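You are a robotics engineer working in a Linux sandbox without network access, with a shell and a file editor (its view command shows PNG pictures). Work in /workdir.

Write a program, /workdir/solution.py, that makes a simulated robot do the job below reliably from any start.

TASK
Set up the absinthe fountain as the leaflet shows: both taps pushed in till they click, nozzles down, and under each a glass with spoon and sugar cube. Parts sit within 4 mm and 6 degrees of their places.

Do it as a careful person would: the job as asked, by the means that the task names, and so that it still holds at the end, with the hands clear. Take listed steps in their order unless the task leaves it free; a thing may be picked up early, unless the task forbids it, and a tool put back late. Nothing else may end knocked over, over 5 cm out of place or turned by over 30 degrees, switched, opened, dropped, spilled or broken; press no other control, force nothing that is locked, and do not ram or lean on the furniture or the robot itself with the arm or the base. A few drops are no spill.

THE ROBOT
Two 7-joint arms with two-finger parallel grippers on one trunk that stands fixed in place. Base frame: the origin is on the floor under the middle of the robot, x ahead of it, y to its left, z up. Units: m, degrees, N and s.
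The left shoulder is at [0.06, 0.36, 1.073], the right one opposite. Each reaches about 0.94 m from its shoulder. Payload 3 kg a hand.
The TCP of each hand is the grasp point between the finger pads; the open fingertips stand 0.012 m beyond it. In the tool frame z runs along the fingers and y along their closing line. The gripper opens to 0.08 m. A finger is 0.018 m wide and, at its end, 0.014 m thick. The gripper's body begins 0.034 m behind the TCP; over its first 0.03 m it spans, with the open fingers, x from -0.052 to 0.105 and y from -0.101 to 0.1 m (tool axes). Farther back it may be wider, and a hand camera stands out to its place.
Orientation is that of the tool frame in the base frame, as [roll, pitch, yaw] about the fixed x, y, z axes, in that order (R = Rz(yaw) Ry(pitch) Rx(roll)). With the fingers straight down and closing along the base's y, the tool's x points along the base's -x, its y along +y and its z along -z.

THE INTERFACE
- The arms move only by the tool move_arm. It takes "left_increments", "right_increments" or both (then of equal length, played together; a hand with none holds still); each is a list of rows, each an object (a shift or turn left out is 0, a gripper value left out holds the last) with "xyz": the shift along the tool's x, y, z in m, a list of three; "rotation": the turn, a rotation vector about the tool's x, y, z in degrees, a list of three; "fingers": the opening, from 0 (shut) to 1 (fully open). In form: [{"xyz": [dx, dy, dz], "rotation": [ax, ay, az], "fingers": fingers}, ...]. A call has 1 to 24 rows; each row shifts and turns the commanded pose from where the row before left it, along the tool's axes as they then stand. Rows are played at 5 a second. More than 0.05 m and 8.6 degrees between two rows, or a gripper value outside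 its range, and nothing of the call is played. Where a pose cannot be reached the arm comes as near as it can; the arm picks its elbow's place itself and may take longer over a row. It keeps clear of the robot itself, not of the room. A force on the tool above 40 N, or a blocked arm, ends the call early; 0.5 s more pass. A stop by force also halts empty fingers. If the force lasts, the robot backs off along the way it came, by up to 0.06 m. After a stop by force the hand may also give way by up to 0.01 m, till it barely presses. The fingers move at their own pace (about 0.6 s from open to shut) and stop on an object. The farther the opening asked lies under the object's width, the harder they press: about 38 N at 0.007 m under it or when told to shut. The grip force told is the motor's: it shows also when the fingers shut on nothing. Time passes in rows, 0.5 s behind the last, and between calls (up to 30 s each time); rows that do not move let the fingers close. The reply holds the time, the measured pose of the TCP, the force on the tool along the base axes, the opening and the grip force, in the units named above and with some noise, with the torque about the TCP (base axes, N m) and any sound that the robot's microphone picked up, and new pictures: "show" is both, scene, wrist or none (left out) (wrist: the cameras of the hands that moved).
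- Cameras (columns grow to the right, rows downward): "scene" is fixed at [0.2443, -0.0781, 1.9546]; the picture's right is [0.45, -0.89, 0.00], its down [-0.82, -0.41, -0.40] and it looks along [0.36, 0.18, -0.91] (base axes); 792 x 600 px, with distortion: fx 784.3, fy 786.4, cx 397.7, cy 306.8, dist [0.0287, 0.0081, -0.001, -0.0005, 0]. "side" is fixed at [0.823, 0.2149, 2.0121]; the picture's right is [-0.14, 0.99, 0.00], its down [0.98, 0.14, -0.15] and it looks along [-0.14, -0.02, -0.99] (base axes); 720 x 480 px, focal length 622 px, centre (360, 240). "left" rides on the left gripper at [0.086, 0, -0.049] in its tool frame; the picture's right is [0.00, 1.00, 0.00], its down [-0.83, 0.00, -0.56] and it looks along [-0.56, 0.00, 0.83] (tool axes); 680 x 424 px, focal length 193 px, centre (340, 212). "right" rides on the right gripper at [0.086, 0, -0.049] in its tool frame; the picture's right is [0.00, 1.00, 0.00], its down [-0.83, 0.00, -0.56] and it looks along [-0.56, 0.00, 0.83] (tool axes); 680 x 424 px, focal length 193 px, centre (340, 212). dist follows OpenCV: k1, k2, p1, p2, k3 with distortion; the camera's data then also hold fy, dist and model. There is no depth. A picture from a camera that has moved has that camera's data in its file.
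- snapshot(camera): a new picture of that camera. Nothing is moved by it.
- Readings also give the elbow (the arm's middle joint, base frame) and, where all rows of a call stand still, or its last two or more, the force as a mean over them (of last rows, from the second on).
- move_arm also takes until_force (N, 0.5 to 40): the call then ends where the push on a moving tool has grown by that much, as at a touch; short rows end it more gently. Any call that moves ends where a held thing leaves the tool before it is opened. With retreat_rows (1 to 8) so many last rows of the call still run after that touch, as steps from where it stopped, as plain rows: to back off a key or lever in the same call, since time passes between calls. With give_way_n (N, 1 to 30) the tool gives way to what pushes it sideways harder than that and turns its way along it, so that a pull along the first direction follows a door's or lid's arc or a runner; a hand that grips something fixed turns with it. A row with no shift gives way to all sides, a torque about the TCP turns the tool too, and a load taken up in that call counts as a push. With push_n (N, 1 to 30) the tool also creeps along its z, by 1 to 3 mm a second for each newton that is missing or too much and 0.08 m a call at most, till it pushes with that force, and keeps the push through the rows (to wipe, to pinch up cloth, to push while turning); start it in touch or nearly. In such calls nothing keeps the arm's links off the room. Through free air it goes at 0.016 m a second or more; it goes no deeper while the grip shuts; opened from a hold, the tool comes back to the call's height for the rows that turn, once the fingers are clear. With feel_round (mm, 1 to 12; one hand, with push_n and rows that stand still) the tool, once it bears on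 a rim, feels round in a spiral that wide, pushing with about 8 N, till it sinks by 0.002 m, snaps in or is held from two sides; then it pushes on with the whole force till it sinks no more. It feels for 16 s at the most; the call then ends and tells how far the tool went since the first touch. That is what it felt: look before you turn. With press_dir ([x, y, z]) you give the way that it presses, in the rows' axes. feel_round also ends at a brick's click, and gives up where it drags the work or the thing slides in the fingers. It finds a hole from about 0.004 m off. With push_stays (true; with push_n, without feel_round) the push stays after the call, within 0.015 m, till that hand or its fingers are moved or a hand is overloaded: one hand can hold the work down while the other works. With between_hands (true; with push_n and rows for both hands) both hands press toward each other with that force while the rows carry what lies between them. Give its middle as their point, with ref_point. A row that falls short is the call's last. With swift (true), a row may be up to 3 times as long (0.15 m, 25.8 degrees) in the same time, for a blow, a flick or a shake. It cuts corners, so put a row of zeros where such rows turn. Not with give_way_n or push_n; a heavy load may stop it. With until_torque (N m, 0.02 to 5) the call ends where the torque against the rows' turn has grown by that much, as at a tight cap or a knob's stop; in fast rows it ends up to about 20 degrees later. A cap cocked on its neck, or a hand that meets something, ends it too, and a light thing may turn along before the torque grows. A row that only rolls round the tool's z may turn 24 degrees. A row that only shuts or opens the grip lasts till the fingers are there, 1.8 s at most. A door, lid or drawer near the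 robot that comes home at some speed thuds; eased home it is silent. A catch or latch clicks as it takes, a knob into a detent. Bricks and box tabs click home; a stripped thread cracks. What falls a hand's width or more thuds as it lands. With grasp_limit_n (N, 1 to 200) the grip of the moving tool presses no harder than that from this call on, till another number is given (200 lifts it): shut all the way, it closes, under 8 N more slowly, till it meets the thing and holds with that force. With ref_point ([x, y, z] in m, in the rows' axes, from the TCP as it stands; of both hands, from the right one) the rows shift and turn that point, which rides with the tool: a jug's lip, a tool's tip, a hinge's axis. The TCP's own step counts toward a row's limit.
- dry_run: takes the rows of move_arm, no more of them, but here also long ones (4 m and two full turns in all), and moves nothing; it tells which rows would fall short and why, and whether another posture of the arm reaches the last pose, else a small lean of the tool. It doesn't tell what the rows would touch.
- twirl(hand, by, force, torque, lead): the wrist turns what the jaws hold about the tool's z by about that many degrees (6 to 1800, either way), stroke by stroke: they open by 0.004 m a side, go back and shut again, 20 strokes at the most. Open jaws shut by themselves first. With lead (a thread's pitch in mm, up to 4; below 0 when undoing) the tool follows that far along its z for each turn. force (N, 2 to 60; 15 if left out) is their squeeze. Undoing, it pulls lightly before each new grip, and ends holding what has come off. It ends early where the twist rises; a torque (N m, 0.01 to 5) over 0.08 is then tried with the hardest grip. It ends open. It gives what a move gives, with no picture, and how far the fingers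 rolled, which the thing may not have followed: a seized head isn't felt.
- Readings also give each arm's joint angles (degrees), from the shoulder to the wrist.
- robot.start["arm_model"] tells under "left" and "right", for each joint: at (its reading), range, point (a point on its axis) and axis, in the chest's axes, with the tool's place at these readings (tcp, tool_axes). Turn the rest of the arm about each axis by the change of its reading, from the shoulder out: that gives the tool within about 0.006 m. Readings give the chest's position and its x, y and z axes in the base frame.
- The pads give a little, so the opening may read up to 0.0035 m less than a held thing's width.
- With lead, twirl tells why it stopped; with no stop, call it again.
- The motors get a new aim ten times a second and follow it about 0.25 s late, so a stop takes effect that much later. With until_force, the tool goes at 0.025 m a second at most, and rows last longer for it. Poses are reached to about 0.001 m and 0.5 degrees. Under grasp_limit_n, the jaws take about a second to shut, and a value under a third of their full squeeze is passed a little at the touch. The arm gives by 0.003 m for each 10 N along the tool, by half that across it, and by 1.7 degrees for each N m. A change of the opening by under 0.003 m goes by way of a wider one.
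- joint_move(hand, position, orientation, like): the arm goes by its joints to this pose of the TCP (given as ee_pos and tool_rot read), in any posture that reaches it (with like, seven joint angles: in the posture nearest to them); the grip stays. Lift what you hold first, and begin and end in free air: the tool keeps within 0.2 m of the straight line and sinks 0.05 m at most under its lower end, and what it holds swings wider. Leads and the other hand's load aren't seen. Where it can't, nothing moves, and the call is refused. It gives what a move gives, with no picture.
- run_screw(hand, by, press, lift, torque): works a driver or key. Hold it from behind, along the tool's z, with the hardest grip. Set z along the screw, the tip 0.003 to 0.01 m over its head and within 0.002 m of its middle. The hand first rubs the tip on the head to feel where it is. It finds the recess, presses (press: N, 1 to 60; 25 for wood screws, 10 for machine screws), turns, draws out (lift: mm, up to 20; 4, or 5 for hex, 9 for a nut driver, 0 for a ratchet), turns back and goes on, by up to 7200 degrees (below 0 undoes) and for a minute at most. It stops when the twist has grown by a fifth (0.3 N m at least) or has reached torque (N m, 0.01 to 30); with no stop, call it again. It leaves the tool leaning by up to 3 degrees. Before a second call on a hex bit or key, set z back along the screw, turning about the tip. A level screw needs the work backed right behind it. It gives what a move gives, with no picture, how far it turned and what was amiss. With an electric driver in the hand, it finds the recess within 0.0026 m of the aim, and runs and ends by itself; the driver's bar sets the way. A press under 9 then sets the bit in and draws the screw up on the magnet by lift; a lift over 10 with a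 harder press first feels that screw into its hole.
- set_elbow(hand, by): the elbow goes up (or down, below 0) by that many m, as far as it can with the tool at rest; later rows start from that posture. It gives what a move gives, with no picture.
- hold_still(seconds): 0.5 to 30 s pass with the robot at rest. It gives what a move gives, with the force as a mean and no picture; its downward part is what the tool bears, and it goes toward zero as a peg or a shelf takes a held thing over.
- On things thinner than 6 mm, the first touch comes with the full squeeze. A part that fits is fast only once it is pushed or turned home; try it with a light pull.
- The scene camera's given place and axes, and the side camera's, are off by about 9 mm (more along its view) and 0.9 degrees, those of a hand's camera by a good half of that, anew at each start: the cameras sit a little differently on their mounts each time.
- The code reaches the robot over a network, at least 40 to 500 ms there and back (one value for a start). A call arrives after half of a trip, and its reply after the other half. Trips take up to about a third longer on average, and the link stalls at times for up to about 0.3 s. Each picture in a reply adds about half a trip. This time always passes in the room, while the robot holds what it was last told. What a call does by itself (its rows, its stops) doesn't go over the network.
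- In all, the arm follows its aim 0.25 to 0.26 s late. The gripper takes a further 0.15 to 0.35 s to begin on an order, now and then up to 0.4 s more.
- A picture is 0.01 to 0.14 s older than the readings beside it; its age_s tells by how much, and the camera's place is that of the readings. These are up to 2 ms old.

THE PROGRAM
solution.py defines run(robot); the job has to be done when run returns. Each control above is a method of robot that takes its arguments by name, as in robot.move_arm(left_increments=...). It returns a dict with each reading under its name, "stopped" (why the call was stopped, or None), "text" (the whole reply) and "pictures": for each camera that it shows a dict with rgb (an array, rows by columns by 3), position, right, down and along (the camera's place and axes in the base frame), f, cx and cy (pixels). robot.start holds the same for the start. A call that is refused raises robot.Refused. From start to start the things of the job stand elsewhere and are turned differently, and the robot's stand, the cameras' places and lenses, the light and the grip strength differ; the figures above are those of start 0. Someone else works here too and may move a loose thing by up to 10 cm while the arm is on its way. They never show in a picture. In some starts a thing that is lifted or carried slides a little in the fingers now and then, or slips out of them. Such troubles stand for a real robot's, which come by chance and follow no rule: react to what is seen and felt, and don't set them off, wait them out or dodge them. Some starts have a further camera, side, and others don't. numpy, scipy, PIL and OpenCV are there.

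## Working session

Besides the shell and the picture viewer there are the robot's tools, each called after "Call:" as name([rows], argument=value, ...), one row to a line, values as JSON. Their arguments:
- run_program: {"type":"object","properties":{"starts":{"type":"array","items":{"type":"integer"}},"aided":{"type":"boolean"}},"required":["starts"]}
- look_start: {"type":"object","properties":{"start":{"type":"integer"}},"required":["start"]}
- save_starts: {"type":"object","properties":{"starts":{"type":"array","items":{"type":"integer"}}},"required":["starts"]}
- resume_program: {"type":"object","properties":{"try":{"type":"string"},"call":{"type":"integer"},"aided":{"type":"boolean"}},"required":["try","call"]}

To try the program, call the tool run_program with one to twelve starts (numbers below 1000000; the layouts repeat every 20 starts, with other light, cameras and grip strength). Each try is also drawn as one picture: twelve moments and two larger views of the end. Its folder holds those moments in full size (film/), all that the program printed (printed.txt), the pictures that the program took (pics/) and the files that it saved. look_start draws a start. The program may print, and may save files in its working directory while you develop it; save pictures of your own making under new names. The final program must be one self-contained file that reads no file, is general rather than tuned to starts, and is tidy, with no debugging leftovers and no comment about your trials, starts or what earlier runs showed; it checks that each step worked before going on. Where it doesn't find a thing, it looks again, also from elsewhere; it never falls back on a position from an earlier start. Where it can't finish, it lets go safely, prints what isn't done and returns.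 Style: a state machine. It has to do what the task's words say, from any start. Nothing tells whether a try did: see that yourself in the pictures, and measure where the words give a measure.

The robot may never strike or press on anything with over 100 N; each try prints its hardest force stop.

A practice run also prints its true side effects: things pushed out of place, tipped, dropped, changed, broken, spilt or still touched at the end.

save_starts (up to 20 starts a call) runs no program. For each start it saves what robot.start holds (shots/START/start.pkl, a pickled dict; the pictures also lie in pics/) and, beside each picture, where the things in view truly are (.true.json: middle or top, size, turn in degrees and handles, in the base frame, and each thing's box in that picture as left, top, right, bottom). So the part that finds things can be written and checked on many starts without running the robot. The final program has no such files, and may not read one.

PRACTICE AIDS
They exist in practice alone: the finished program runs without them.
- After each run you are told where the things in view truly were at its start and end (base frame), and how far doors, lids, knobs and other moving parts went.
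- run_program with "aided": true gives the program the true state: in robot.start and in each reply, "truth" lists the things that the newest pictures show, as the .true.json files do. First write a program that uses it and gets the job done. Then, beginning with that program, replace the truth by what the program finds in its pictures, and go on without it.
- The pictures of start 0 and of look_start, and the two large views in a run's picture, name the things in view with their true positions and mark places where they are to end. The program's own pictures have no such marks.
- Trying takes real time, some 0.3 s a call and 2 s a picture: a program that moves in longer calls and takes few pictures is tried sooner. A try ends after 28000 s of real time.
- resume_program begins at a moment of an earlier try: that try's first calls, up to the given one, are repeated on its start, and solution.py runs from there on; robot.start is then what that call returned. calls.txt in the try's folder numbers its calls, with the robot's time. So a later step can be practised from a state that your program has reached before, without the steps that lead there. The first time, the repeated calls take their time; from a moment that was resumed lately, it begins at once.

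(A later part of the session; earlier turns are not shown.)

View /tmp/a.png

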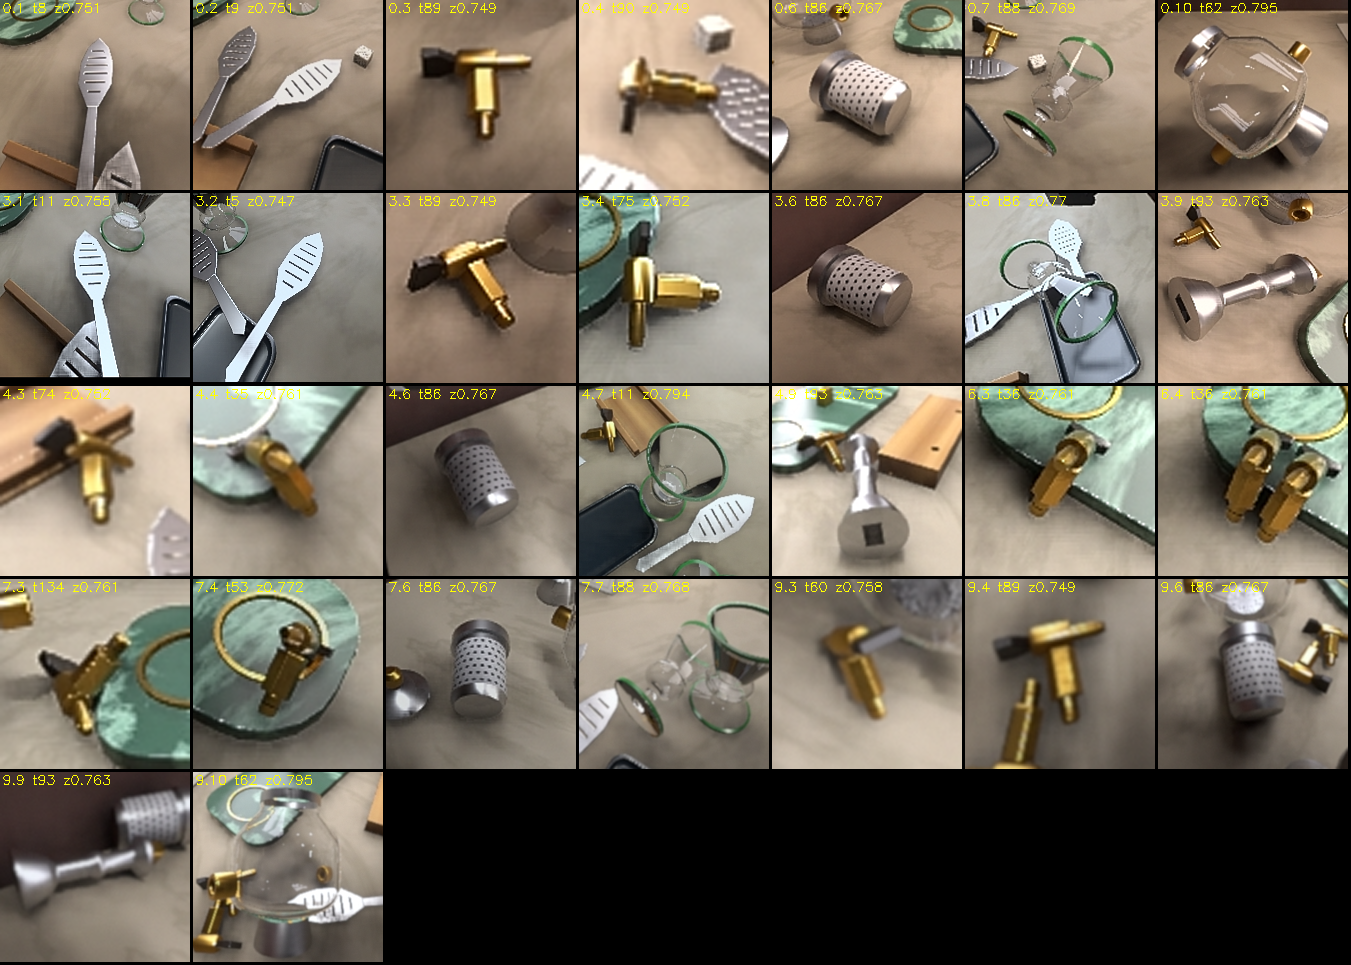

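```bash
cd /workdir && wc -l src/*.py dev/*.py && cat src/a_head.py src/b_parts.py
```

```text
   105 src/a_head.py
   254 src/b_parts.py
   225 src/c_vision.py
   133 src/d_survey.py
    84 src/d_tfind.py
   223 src/e_arm.py
   229 src/f_plan.py
   212 src/f_steps.py
   149 src/g_hand.py
   436 src/h_job.py
    48 dev/ba0.py
    32 dev/bench.py
    41 dev/dropbench.py
    27 dev/drops.py
    59 dev/dv.py
    16 dev/e1.py
    10 dev/e2.py
    14 dev/e3.py
    46 dev/e4.py
    30 dev/e5.py
    17 dev/findtest.py
    19 dev/handov.py
    34 dev/iktest.py
    17 dev/kin0.py
    53 dev/lg.py
    48 dev/opt.py
    16 dev/ov1.py
    25 dev/plantest.py
    27 dev/rect.py
    10 dev/show.py
    84 dev/spy.py
    51 dev/xlib.py
    27 dev/y1.py
    34 dev/y2.py
    21 dev/y3.py
    20 dev/y4.py
  2876 total
"""Set up the absinthe fountain as its leaflet shows.

The hand cameras are calibrated on a short survey of the table, and the parts
are found by fitting their outlines to the pictures. A state machine then takes
them in the leaflet's order: plan, look, grip, carry, seat, let go, check.
Lengths are in metres, except for the shapes of the parts, which are in mm.
"""
import copy
import itertools
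from dataclasses import dataclass, field, replace
from enum import Enum
from functools import cache, cached_property

import cv2
import numpy as np
from numpy.lib.stride_tricks import sliding_window_view
from scipy import ndimage, signal
from scipy.optimize import least_squares
from scipy.spatial import ConvexHull
from scipy.spatial.distance import cdist
from scipy.spatial.transform import Rotation

MM = 1e-3
HANDS = ("left", "right")


# ---------------------------------------------------------------- poses

def pose(position=(0, 0, 0), turn=(0, 0, 0)):
    """A 4 x 4 pose from a position and a rotation vector in degrees."""
    result = np.eye(4)
    result[:3, :3] = Rotation.from_rotvec(turn, degrees=True).as_matrix()
    result[:3, 3] = position
    return result


def upright(position, yaw=0.0):
    return pose(position, (0, 0, yaw))


def tool_pose(position, azimuth=0.0, lean=0.0, flipped=False):
    """Fingers down, leaning toward the azimuth; the camera trails unless flipped."""
    down = np.diag([1.0, -1, -1, 1] if flipped else [-1.0, 1, -1, 1])
    return upright(position, azimuth) @ pose(turn=(0, -lean, 0)) @ down


def shifted(frame, shift):
    result = frame.copy()
    result[..., :3, 3] += shift
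    return result


def raised(frame, height):
    return shifted(frame, (0, 0, height))


def inverse(frame):
    return np.linalg.inv(frame)


def carry(frame, points):
    return points @ frame[:3, :3].T + frame[:3, 3]


def unit(vectors):
    return vectors / np.maximum(np.linalg.norm(vectors, axis=-1, keepdims=True), 1e-12)


def wrap(angle, period=360.0):
    return (angle + period / 2) % period - period / 2


def yaw_of(frame):
    return np.degrees(np.arctan2(frame[1, 0], frame[0, 0]))


def tilt_of(frame):
    return np.degrees(np.arccos(np.clip(frame[2, 2], -1, 1)))


def turn_between(first, second):
    """The rotation vector (degrees, base axes) that takes one pose to another."""
    return Rotation.from_matrix(second[:3, :3] @ first[:3, :3].T).as_rotvec(degrees=True)


def gap(first, second):
    """Distance and angle between two poses."""
    return np.linalg.norm(second[:3, 3] - first[:3, 3]), np.linalg.norm(turn_between(first, second))


def nudged(frame, shift, turn):
    """A pose shifted along the base axes and turned about its own origin."""
    result = pose(frame[:3, 3] + shift, turn)
    result[:3, :3] = result[:3, :3] @ frame[:3, :3]
    return result


def between(first, second, count):
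    """Evenly spaced poses after the first, up to the second."""
    shares = np.arange(1, count + 1)[:, None] / count
    frames = shifted(np.tile(first, (count, 1, 1)), shares * (second[:3, 3] - first[:3, 3]))
    frames[:, :3, :3] = Rotation.from_rotvec(shares * turn_between(first, second), degrees=True).as_matrix() @ first[:3, :3]
    return frames


# ---------------------------------------------------------------- shapes of the parts

def lathe(profile, x=0.0, sides=40):
    """Corners of a solid turned about a vertical axis, from (radius, height) pairs."""
    angles = np.linspace(0, 2 * np.pi, sides, endpoint=False)
    return np.array([(x + r * np.cos(a), r * np.sin(a), z) for r, z in profile for a in angles])


def spindle(profile, z=0.0, sides=24):
    """The same about a level axis along x, from (radius, x) pairs."""
    return lathe(profile, sides=sides)[:, [2, 1, 0]] + (0, 0, z)


def block(layers, x=0.0, y=0.0, corner=0.0):
    """Corners of a stack of rectangles, from (half length, half width, height) layers."""
    arc = np.linspace(0, np.pi / 2, 9 if corner else 1)
    return np.array([(x + sx * (a - corner + corner * np.cos(t)), y + sy * (b - corner + corner * np.sin(t)), z)
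                     for a, b, z in layers for t in arc for sx in (-1, 1) for sy in (-1, 1)])


def slab(half_length, half_width, height, corners):
    """Corners of a slab whose two ends are rounded by different radii."""
    layers = [(half_length, half_width, 0), (half_length, half_width, height)]
    first, second = (block(layers, corner=corner) for corner in corners)
    return np.vstack([first[first[:, 0] < 0], second[second[:, 0] > 0]])


def plate(outline, thickness):
    """Corners of a flat piece that is symmetric about the x axis."""
    return np.array([(x, side * y, z) for x, y in outline for side in (-1, 1) for z in (0, thickness)])


class Piece:
    """A convex piece with sample points along its edges.

    Its weight says how well those edges show; with none it only hides what is behind it.
    """

    def __init__(self, corners, weight=1.0, hides=True):
        corners = np.unique(corners.round(6), axis=0) * MM
        hull = ConvexHull(corners)
        self.corners, self.hides = corners, hides
        self.planes = np.unique(hull.equations.round(6), axis=0)
        self.middle = corners.mean(0)
        self.reach = np.linalg.norm(corners - self.middle, axis=1).max()
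        rows = []
        for face, k in itertools.product(range(len(hull.simplices)), range(3)):
            other = hull.neighbors[face, k]
            normals = hull.equations[[face, other], :3]
            if other < face or normals[0] @ normals[1] > 0.9999 or not weight:
                continue
            start, end = corners[np.delete(hull.simplices[face], k)]
            length = np.linalg.norm(end - start)
            count = int(np.ceil(length / (1.6 * MM)))
            for share in (np.arange(count) + 0.5) / count:
                rows.append(np.r_[start + share * (end - start), (end - start) / count, normals.ravel(), weight])
        self.samples = np.array(rows).reshape(-1, 13)

    def covers(self, points, eye, margin):
        """Which of the points lie behind this piece, grown by the margin, for an eye."""
        sight = unit(points - eye)
        near = np.linalg.norm(np.cross(sight, self.middle - eye), axis=1) < self.reach + margin
        outside = points[near] @ self.planes[:, :3].T + self.planes[:, 3] - margin
        slope = (eye - points[near]) @ self.planes[:, :3].T
        crossing = -outside / np.where(np.abs(slope) < 1e-9, 1e-9, slope)
        enter = np.where(slope < 0, crossing, 0).max(1, initial=0)
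        leave = np.where(slope >= 0, crossing, 1).min(1, initial=1)
        near[near] = enter < leave
        return near


def hoop(radius, z, x=0.0, weight=1.0):
    """Edge samples of a level circle that shows from every side."""
    count = int(2 * np.pi * radius / 1.6)
    points = lathe([(radius, z)], x, count) * MM
    steps = (np.roll(points, -1, 0) - np.roll(points, 1, 0)) / 2
    return np.c_[points, steps, np.tile((0, 0, 1, 0, 0, -1, weight), (count, 1))]


def bead(radius, z, half_width, half_height, x=0.0, weight=1.0):
    """Edge samples of a level ring with an oval section, which shows only its outline."""
    found = []
    for angle in np.radians(np.arange(0, 360, 30)):
        samples = hoop(radius + half_width * np.cos(angle), z + half_height * np.sin(angle), x, weight)
        outward = unit(np.cross(samples[:, 3:6], (0, 0, 1)))
        for columns, face in ((slice(6, 9), angle - np.pi / 12), (slice(9, 12), angle + np.pi / 12)):
            samples[:, columns] = unit(outward * np.cos(face) / half_width + (0, 0, np.sin(face) / half_height))
        found.append(samples)
    return np.vstack(found)


@dataclass(eq=False)
class Kind:
    """What all parts of one kind share.

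    period:  the turn after which it looks the same (0 for a round part)
    guises:  into how many turns that are hard to tell apart the period divides
    stands:  the heights over the table at which its origin may be found
    level:   the height of the level edges by which it is searched for
    convincing: the score from which a find is believed
    tint:    the colour that it has at its marks
    bulk:    (x, half length, half width, corner radius, bottom, top) prisms to keep clear of
    """
    name: str
    pieces: list
    period: float
    level: float
    bulk: list
    hoops: list = field(default_factory=list)
    tint: str = ""
    marks: list = field(default_factory=list)
    stands: tuple = (0,)
    guises: int = 1
    convincing: float = 0.24

    def __post_init__(self):
        self.samples = np.vstack([piece.samples for piece in self.pieces] + self.hoops)
        self.corners = np.vstack([piece.corners for piece in self.pieces] + [ring[::40, :3] for ring in self.hoops])
        self.marks = np.array(self.marks) * MM
        self.middle = (self.corners.min(0) + self.corners.max(0)) / 2
        self.reach = np.linalg.norm(self.corners - self.middle, axis=1).max()

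    def covers(self, points, eye, margin):
        hidden = np.zeros(len(points), bool)
        for piece in self.pieces:
            if piece.hides:
                hidden[~hidden] = piece.covers(points[~hidden], eye, margin)
        return hidden

    def outline(self, eye):
        """Points, steps along the edge and weights of the edges that an eye sees."""
        points, first, second = self.samples[:, :3], self.samples[:, 6:9], self.samples[:, 9:12]
        faces_first = np.einsum("ij,ij->i", eye - points, first) > 0
        faces_second = np.einsum("ij,ij->i", eye - points, second) > 0
        rim = faces_first != faces_second
        crease = faces_first & faces_second & (np.einsum("ij,ij->i", first, second) < 0.65)
        shown = np.flatnonzero(rim | crease)
        shown = shown[~self.covers(points[shown], eye, -0.3 * MM)]
        return points[shown], self.samples[shown, 3:6], self.samples[shown, 12] * np.where(rim[shown], 1, 0.5)


def prism_distance(points, half_x, half_y, corner, bottom, top):
    dx, dy = np.abs(points[:, 0]) - half_x + corner, np.abs(points[:, 1]) - half_y + corner
    flat = np.hypot(np.maximum(dx, 0), np.maximum(dy, 0)) + np.minimum(np.maximum(dx, dy), 0) - corner
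    dz = np.maximum(bottom - points[:, 2], points[:, 2] - top)
    return np.hypot(np.maximum(flat, 0), np.maximum(dz, 0)) + np.minimum(np.maximum(flat, dz), 0)


def column(radius, bottom, top, x=0.0):
    return x, radius, radius, radius, bottom, top


RING = 97.0         # from the middle of the base to a glass, and to the nozzle above it
SOCKET_HEIGHT = 58.6

BASE = Kind(
    "base",
    [Piece(slab(145, 65, 16, (32, 50)), 0.4), Piece(block([(11.5, 7, 16), (11.5, 7, 35), (9, 4.5, 40)]))],
    period=360, guises=2, convincing=0.29, level=16, bulk=[(0, 145, 65, 32, 0, 18), (0, 12, 7, 0, 16, 40)],
    hoops=[hoop(radius, 18, x) for radius in (30.5, 34) for x in (-RING, RING)],
    tint="green", marks=[(x, y, 16) for x in (-120, -45, 45, 120) for y in (-45, 45)])
STEM = Kind(
    "stem",
    [Piece(lathe([(27, 0), (18, 28), (9, 37)])), Piece(lathe([(9, 37), (8.5, 111)])),
     Piece(lathe([(9, 70), (12, 77), (9, 84)])), Piece(lathe([(8.5, 111), (20, 122), (20, 125)])),
     Piece(block([(11, 6.5, 125), (11, 6.5, 142), (9.5, 5, 145)]), 2)],
    period=180, guises=9, level=125,
    bulk=[column(27, 0, 35), column(12, 35, 112), column(20, 112, 125), (0, 11, 7, 0, 125, 145)],
    tint="brass", marks=[(0, 0, 137)])
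GLOBE = Kind(
    "globe",
    [Piece(lathe([(26, 0), (21.8, 24.8)]), 0.5),
     Piece(lathe([(21.8, 24.8), (44.8, 37), (50, 46), (50, 86.8), (42.4, 103.2), (27.8, 123)]), 0.4, hides=False),
     Piece(lathe([(29, 125), (29, 135.4)]))]
    + [Piece(spindle([(9, side * 50.8), (9, side * 65.2)], 57), 4) for side in (-1, 1)],
    period=180, level=135,
    bulk=[column(26, 0, 26), column(42, 26, 36), column(50, 36, 102), column(41, 102, 115), column(30, 115, 135),
          (0, 66, 9, 0, 48, 66)],
    tint="brass", marks=[(side * 58, 0, SOCKET_HEIGHT) for side in (-1, 1)])
BASKET = Kind(
    "basket",
    [Piece(lathe([(19, 0), (24, 7), (24, 65)])), Piece(lathe([(28.5, 65), (28.5, 77)]))],
    period=0, level=77, bulk=[column(24, 0, 65), column(29, 65, 77)], hoops=[hoop(22.5, 77)],
    tint="pale", marks=[(x, y, 40) for x, y in ((-12, 0), (12, 0), (0, -12), (0, 12))])
LID = Kind(
    "lid",
    [Piece(lathe([(20, 0), (21, 7)]), 0.5), Piece(lathe([(30, 7), (30, 10), (18, 16), (4, 19)])),
     Piece(lathe([(4, 19), (4, 26)])), Piece(lathe([(5, 26), (8.5, 29), (8.5, 38), (4.5, 43)]), 2)],
    period=0, level=10, bulk=[column(21, 0, 7), column(30, 7, 14), column(18, 14, 19), column(9, 19, 43)],
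    tint="brass", marks=[(0, 0, 34)])
GLASS = Kind(
    "glass",
    [Piece(lathe([(14.5, 50), (28.2, 94)]), 0.8), Piece(lathe([(12, 24), (18.7, 31.5), (18.7, 42), (14.5, 50)]), 0.5)],
    period=0, level=96,
    bulk=[column(27, 0, 5), column(20, 5, 62), column(25, 62, 80), column(30, 80, 99)],
    hoops=[bead(28.5, 96, 1.8, 2.2), bead(26, 3.5, 1.3, 2)],
    tint="green", marks=lathe([(28.5, 97)], sides=16))
SPOON = Kind(
    "spoon",
    [Piece(plate([(46, 0), (28, 12.5), (8, 17.5), (-18, 17), (-40, 4)], 2)),
     Piece(plate([(-28, 4), (-97, 5), (-102, 0)], 2))],
    period=360, level=2, stands=(17, 0), convincing=0.38, bulk=[(2, 44, 18, 17, 0, 2), (-70, 32, 5, 0, 0, 2)],
    tint="pale", marks=[(x, 0, 2) for x in (-78, -53, -21, -1, 19)])
CUBE = Kind(
    "cube", [Piece(block([(7.8, 7.8, 0.4), (7.8, 7.8, 16)]))],
    period=90, level=16, stands=(0, 4), convincing=0.38, bulk=[(0, 8, 8, 0, 0, 16)], tint="pale", marks=[(0, 0, 12)])
TAP = Kind(
    "tap",
    [Piece(lathe([(7.5, -9), (7.5, 9.25)], sides=24)),
     Piece(block([(2.5, 5, 12), (2.5, 11.5, 20.75), (2.5, 11.5, 29.25)]), 1.5),
     Piece(spindle([(8.5, 8.5), (8.5, 30.5)], sides=6)),
     Piece(spindle([(4.6, 31.5), (4.6, 40.5), (3, 43.5)])),
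     Piece(lathe([(3.2, -28.5), (3.2, -10)], sides=24))],
    period=360, level=4, stands=(36,),
    bulk=[column(8, -10, 11), (0, 3, 12, 0, 11, 29), (19, 12.5, 7, 0, -8, 8), (37, 6.5, 5, 0, -5, 5),
          column(4, -30, -10)],
    tint="brass", marks=[(x, 0, 0) for x in (0, 12, 24, 36)])
TAP_BLOCK = Kind(
    "tap block", [Piece(block([(85, 32, 0), (85, 32, 26)]))],
    period=180, level=26, convincing=0.37, bulk=[(0, 85, 32, 0, 0, 26)],
    tint="wood", marks=[(x, y, 26) for x in (-75, -20, 20, 75) for y in (-22, 22)])
SPOON_REST = Kind(
    "spoon rest",
    [Piece(block([(55, 40, 0), (55, 40, 4)]))] + [Piece(block([(55, 4, 4), (55, 4, 17)], y=y)) for y in (-34, 34)],
    period=180, level=17, bulk=[(0, 55, 40, 0, 0, 17)],
    tint="wood", marks=[(x, y, 10) for x in (-8, 8) for y in (-34, -15, 15, 34)])
DISH = Kind(
    "dish", [Piece(block([(62.5, 32.5, 0), (62.5, 32.5, 9)], corner=10), hides=False)],
    period=180, level=9, bulk=[(0, 63, 33, 0, 0, 11)],
    tint="dark", marks=[(x, y, 5) for x in (-45, 0, 45) for y in (-18, 18)])

FINGER = Kind(
    "finger",
    [Piece(block([(9, 7, -9), (9, 7, 12)], y=7), 0),
     Piece(np.vstack([block([(9, 6, -5)], y=9), block([(11, 9, -34)], y=18)]), 0)],
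    period=360, level=0, bulk=[])


@dataclass(eq=False)
class Part:
    kind: Kind
    frame: np.ndarray
    placed: bool = False

    @property
    def position(self):
        return self.frame[:3, 3]

    def distance(self, points):
        """How far points are outside its bulk."""
        local = carry(inverse(self.frame), points) / MM
        return np.min([prism_distance(local - (x, 0, 0), *shape) for x, *shape in self.kind.bulk], axis=0) * MM
```

```bash
cd /workdir && cat src/c_vision.py
```

```text
# ---------------------------------------------------------------- seeing

CAMERA_MOUNT = np.array([[0, -0.8272, -0.5619, 0.0861],
                         [1, 0, 0, 0],
                         [0, -0.5619, 0.8272, -0.0495],
                         [0, 0, 0, 1]])
CAMERA_MOUNT[:3, :3] = Rotation.from_matrix(CAMERA_MOUNT[:3, :3]).as_matrix()


def sample(image, pixels):
    """Bilinear samples of an image at an array of (column, row) positions."""
    flat = pixels.reshape(-1, 2).astype(np.float32)
    padded = np.pad(flat, ((0, -len(flat) % 256 + 256), (0, 0))).reshape(-1, 256, 2)
    values = cv2.remap(image, padded, None, cv2.INTER_LINEAR, borderMode=cv2.BORDER_REPLICATE)
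    return values.reshape(-1, *image.shape[2:])[:len(flat)].reshape(pixels.shape[:-1] + image.shape[2:])


class View:
    """One picture of a hand camera, with the place of the camera and of the hand."""

    def __init__(self, hand, picture, tool, opening, correction, load=None):
        self.hand, self.rgb, self.tool, self.opening, self.load = hand, picture["rgb"], tool, opening, load
        self.focal = picture["f"]
        self.centre = np.array([picture["cx"], picture["cy"]]) - 0.5
        self.frame = tool @ CAMERA_MOUNT @ correction
        colour = self.colour
        shade = colour.mean(2, keepdims=True)
        stressed = shade + 2 * (colour - shade)
        light = cv2.GaussianBlur(shade, (0, 0), 5)[..., None] + 25
        self.slopes = [cv2.Sobel(stressed, cv2.CV_32F, *order, scale=0.125) / light for order in ((1, 0), (0, 1))]

    @property
    def eye(self):
        return self.frame[:3, 3]

    @property
    def colour(self):
        return cv2.GaussianBlur(self.rgb.astype(np.float32), (0, 0), 0.6)

    def showing(self, other):
        """This view with the edges of another picture of the same camera."""
        view = copy.copy(self)
        view.slopes = other.slopes
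        return view

    def moved_to(self, tool):
        """The same camera on the hand at another pose, to tell what it would see."""
        view, change = copy.copy(self), tool @ inverse(self.tool)
        view.tool, view.frame = tool, change @ self.frame
        view.load = self.load and Part(self.load.kind, change @ self.load.frame)
        return view

    @cached_property
    def open_sight(self):
        """A picture that is 0 where the hand itself is in the way, else 1."""
        height, width = self.rgb.shape[:2]
        pixels = np.stack(np.meshgrid(np.arange(1.5, width, 4), np.arange(1.5, height, 4)), -1)
        hidden = self.hidden(self.eye + self.rays(pixels.reshape(-1, 2)), []).reshape(pixels.shape[:2])
        return cv2.resize(np.float32(~ndimage.binary_dilation(hidden)), (width, height))

    @cached_property
    def tints(self):
        """How well each pixel fits each tint, from 0 to 255, taking the table as grey."""
        shade = self.colour.mean(2)
        hues = self.colour / (shade[..., None] + 5)
        bright = (shade > np.percentile(shade, 60)) & (shade < 250) & (self.open_sight > 0.5)
        red, green, blue = np.moveaxis(hues / np.median(hues[bright], axis=0), -1, 0)
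        contrast = np.log((shade + 10) / (cv2.medianBlur(shade.astype(np.uint8), 41) + 10.0))
        found = {"brass": (green - blue - 0.2) * 4, "green": (green - red - 0.05) * 6, "wood": (red - blue - 0.2) * 5,
                 "pale": (contrast - 0.05) * 5, "dark": (-contrast - 0.1) * 4}
        return {name: np.uint8(255 * np.clip(image, 0, 1)) for name, image in found.items()}

    def grain(self):
        """The products of the slopes, averaged over the colours."""
        u, v = self.slopes
        return [cv2.transform(product, np.full((1, 3), 1 / 3)) for product in (u * u, u * v, v * v)]

    def project(self, points):
        """Pixels of points, and whether they lie in the picture."""
        local = (points - self.eye) @ self.frame[:3, :3]
        pixels = self.centre + self.focal * local[..., :2] / np.maximum(local[..., 2:], 1e-3)
        limit = np.array(self.rgb.shape[1::-1]) - 4
        return pixels, (local[..., 2] > 0.01) & (pixels > 3).all(-1) & (pixels < limit).all(-1)

    def rays(self, pixels):
        local = np.c_[(pixels - self.centre) / self.focal, np.ones(len(pixels))]
        return unit(local @ self.frame[:3, :3].T)

    def fingers(self):
        return [Part(FINGER, self.tool @ upright((0, 0, 0), yaw) @ pose((0, self.opening / 2, 0))) for yaw in (0, 180)]

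    def hidden(self, points, others):
        """Which points are behind other parts, the fingers or the gripper's body."""
        local = carry(inverse(self.tool), points)
        eye = carry(inverse(self.tool), self.eye)
        hidden = (local[:, 2] - eye[2]) < 0.17 * (eye[0] - local[:, 0])
        sight = unit(points - self.eye)
        for part in self.fingers() + list(others):
            middle = carry(part.frame, part.kind.middle) - self.eye
            near = ~hidden & (np.linalg.norm(np.cross(sight, middle), axis=1) < part.kind.reach + 2 * MM)
            if near.any():
                back = inverse(part.frame)
                margin = 1.2 * MM if part.kind is FINGER else 0.3 * MM
                hidden[near] = part.kind.covers(carry(back, points[near]), carry(back, self.eye), margin)
        return hidden

    def edge_strength(self, pixels, normals):
        """The change of colour across an edge with these normals, less that along it."""
        gx, gy = (sample(slope, pixels) for slope in self.slopes)
        nx, ny = normals[..., :1], normals[..., 1:]
        across = np.sqrt(((gx * nx + gy * ny) ** 2).mean(-1))
        along = np.sqrt(((gx * ny - gy * nx) ** 2).mean(-1))
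        return np.maximum(across - along, 0)


class Edges:
    """The outline of a part in some views, and the edges of the pictures on both sides of it."""

    STEP = 0.5

    def __init__(self, kind, frame, views, others, span):
        self.offsets = np.arange(-span, span + self.STEP / 2, self.STEP)
        found = [self.in_view(kind, frame, view, others) for view in views]
        self.strength, self.motion, self.weights = (np.concatenate(column) for column in zip(*found))
        self.votes = self.strength / (self.strength + 0.04)

    def in_view(self, kind, frame, view, others):
        points, steps, weights = kind.outline(carry(inverse(frame), view.eye))
        points, steps = carry(frame, points), steps @ frame[:3, :3].T
        pixels, inside = view.project(points)
        along = view.project(points + steps)[0] - pixels
        lengths = np.linalg.norm(along, axis=1)
        keep = np.flatnonzero(inside)
        stride = max(1, int(1.5 / np.median(lengths[keep]))) if len(keep) else 1
        keep = keep[::stride]
        load = [view.load] if view.load and view.load.kind is not kind else []
        keep = keep[~view.hidden(points[keep], [*others, *load])]
        points, pixels = points[keep], pixels[keep]
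        normals = unit(along[keep])[:, ::-1] * (1, -1)
        strength = view.edge_strength(pixels[:, None] + self.offsets[:, None] * normals[:, None], normals[:, None])
        depth = (points - view.eye) @ view.frame[:3, 2]
        slant = np.einsum("ij,ij->i", normals, pixels - view.centre)
        by_shift = (np.c_[view.focal * normals, -slant] / depth[:, None]) @ view.frame[:3, :3].T
        by_turn = np.radians(np.cross(points - frame[:3, 3], by_shift))
        return strength, np.c_[by_shift * MM, by_turn], weights[keep] * np.minimum(lengths[keep], 4) * stride

    def support(self, moves):
        """How well the pictures bear out the outline after each of these moves (mm, degrees)."""
        index = np.rint((moves @ self.motion.T - self.offsets[0]) / self.STEP).astype(int)
        votes = self.votes[np.arange(len(self.votes)), np.clip(index, 0, len(self.offsets) - 1)]
        return np.where((index >= 0) & (index < len(self.offsets)), votes, self.votes.mean()) @ self.weights

    def match(self):
        """From 0 to 1: how much more edge there is on the outline than beside it."""
        on = self.votes[:, np.abs(self.offsets) <= 0.5].max(1)
        beside = self.votes[:, np.abs(self.offsets) >= 2.5].mean(1)
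        return (on - beside) @ self.weights / (self.weights.sum() + 15)

    def peaks(self, expected, width):
        """The offset of the likeliest edge at each sample, and the trust in it."""
        middle = self.strength[:, 1:-1]
        tops = (middle >= self.strength[:, :-2]) & (middle > self.strength[:, 2:])
        nearness = np.exp(-0.5 * ((self.offsets[1:-1] - expected[:, None]) / width) ** 2)
        merit = tops * self.votes[:, 1:-1] * nearness
        rows, best = np.arange(len(merit)), merit.argmax(1)
        before, top, after = (self.strength[rows, best + k] for k in range(3))
        fraction = np.clip(0.5 * (before - after) / np.minimum(before - 2 * top + after, -1e-9), -0.5, 0.5)
        return self.offsets[best + 1] + self.STEP * fraction, merit[rows, best] * self.weights

    def settle(self, freedom, start):
        """The move, as shares of the freedoms, that lays the outline on the nearest edges."""
        motion, shares = self.motion @ freedom.T, start
        for width in (1.5, 1.2, 1.0, 0.8, 0.8):
            offsets, trust = self.peaks(motion @ shares, width)
            information = motion.T @ (trust[:, None] * motion) + 2 * np.eye(len(shares))
            shares = np.linalg.solve(information, motion.T @ (trust * offsets) + 2 * start)
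        return shares


def level_freedom(kind, shift, turn):
    """The moves (mm, degrees) open to a part that stands on something level."""
    return np.array([[shift, 0, 0, 0, 0, 0], [0, shift, 0, 0, 0, 0]] + [[0, 0, 0, 0, 0, turn]] * bool(kind.period))


def fit(kind, frame, views, others, freedom, steps=7, span=12):
    """Move a part within its freedoms onto the edges; gives its pose and the match."""
    def moved(frame, shares):
        move = shares @ freedom
        return nudged(frame, move[:3] * MM, move[3:])

    edges = Edges(kind, frame, views, others, span)
    if edges.weights.sum() < 10:
        return frame, 0.0
    trials = np.array(list(itertools.product(np.linspace(-1, 1, steps), repeat=len(freedom))))
    best = trials[np.argmax(edges.support(trials @ freedom) * (1 - 0.02 * (trials ** 2).sum(1)))]
    frame = moved(frame, best)
    for _ in range(2):
        edges = Edges(kind, frame, views, others, 5)
        if edges.weights.sum() < 10:
            return frame, 0.0
        frame = moved(frame, edges.settle(freedom, np.zeros(len(freedom))))
    return frame, Edges(kind, frame, views, others, 5).match()


def held_pose(first, later):
    """The held part's pose in the tool frame, by how its edges have slid from a first picture to later ones."""
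    kind, frame, tool = first.load.kind, first.load.frame, first.tool
    swing = np.cross(np.radians(tool[:3, 1]), frame[:3, 3] - tool[:3, 3]) / MM
    freedom = np.array([np.r_[6 * tool[:3, 0], 0, 0, 0], np.r_[6 * tool[:3, 2], 0, 0, 0], 5 * np.r_[swing, tool[:3, 1]]]
                       + [np.r_[0, 0, 0, 12 * frame[:3, 0]]] * (kind is TAP))
    edges = Edges(kind, frame, [first], [], 3)
    pattern = edges.votes - edges.votes.mean(1, keepdims=True)
    votes = np.mean([Edges(kind, frame, [first.showing(view)], [], 23).votes for view in later], axis=0)
    likeness = np.einsum("ijk,ik->ij", sliding_window_view(votes, pattern.shape[1], 1), pattern)
    edges.votes = ndimage.gaussian_filter1d(likeness, 0.7) / ((pattern ** 2).sum(1) @ edges.weights + 1e-6)
    edges.offsets = np.linspace(-20, 20, likeness.shape[1])
    best = np.zeros(len(freedom))
    for size in (1, 0.3, 0.1):
        trials = best + size * np.array(list(itertools.product(np.linspace(-1, 1, 7), repeat=len(freedom))))
        best = trials[np.argmax(edges.support(trials @ freedom) - 0.03 * (trials ** 2).sum(1))]
    move = best @ freedom
    slid, unmoved = edges.support(np.array([move, 0 * move]))
    return inverse(tool) @ (nudged(frame, move[:3] * MM, move[3:]) if slid > unmoved + 0.25 else frame)
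```

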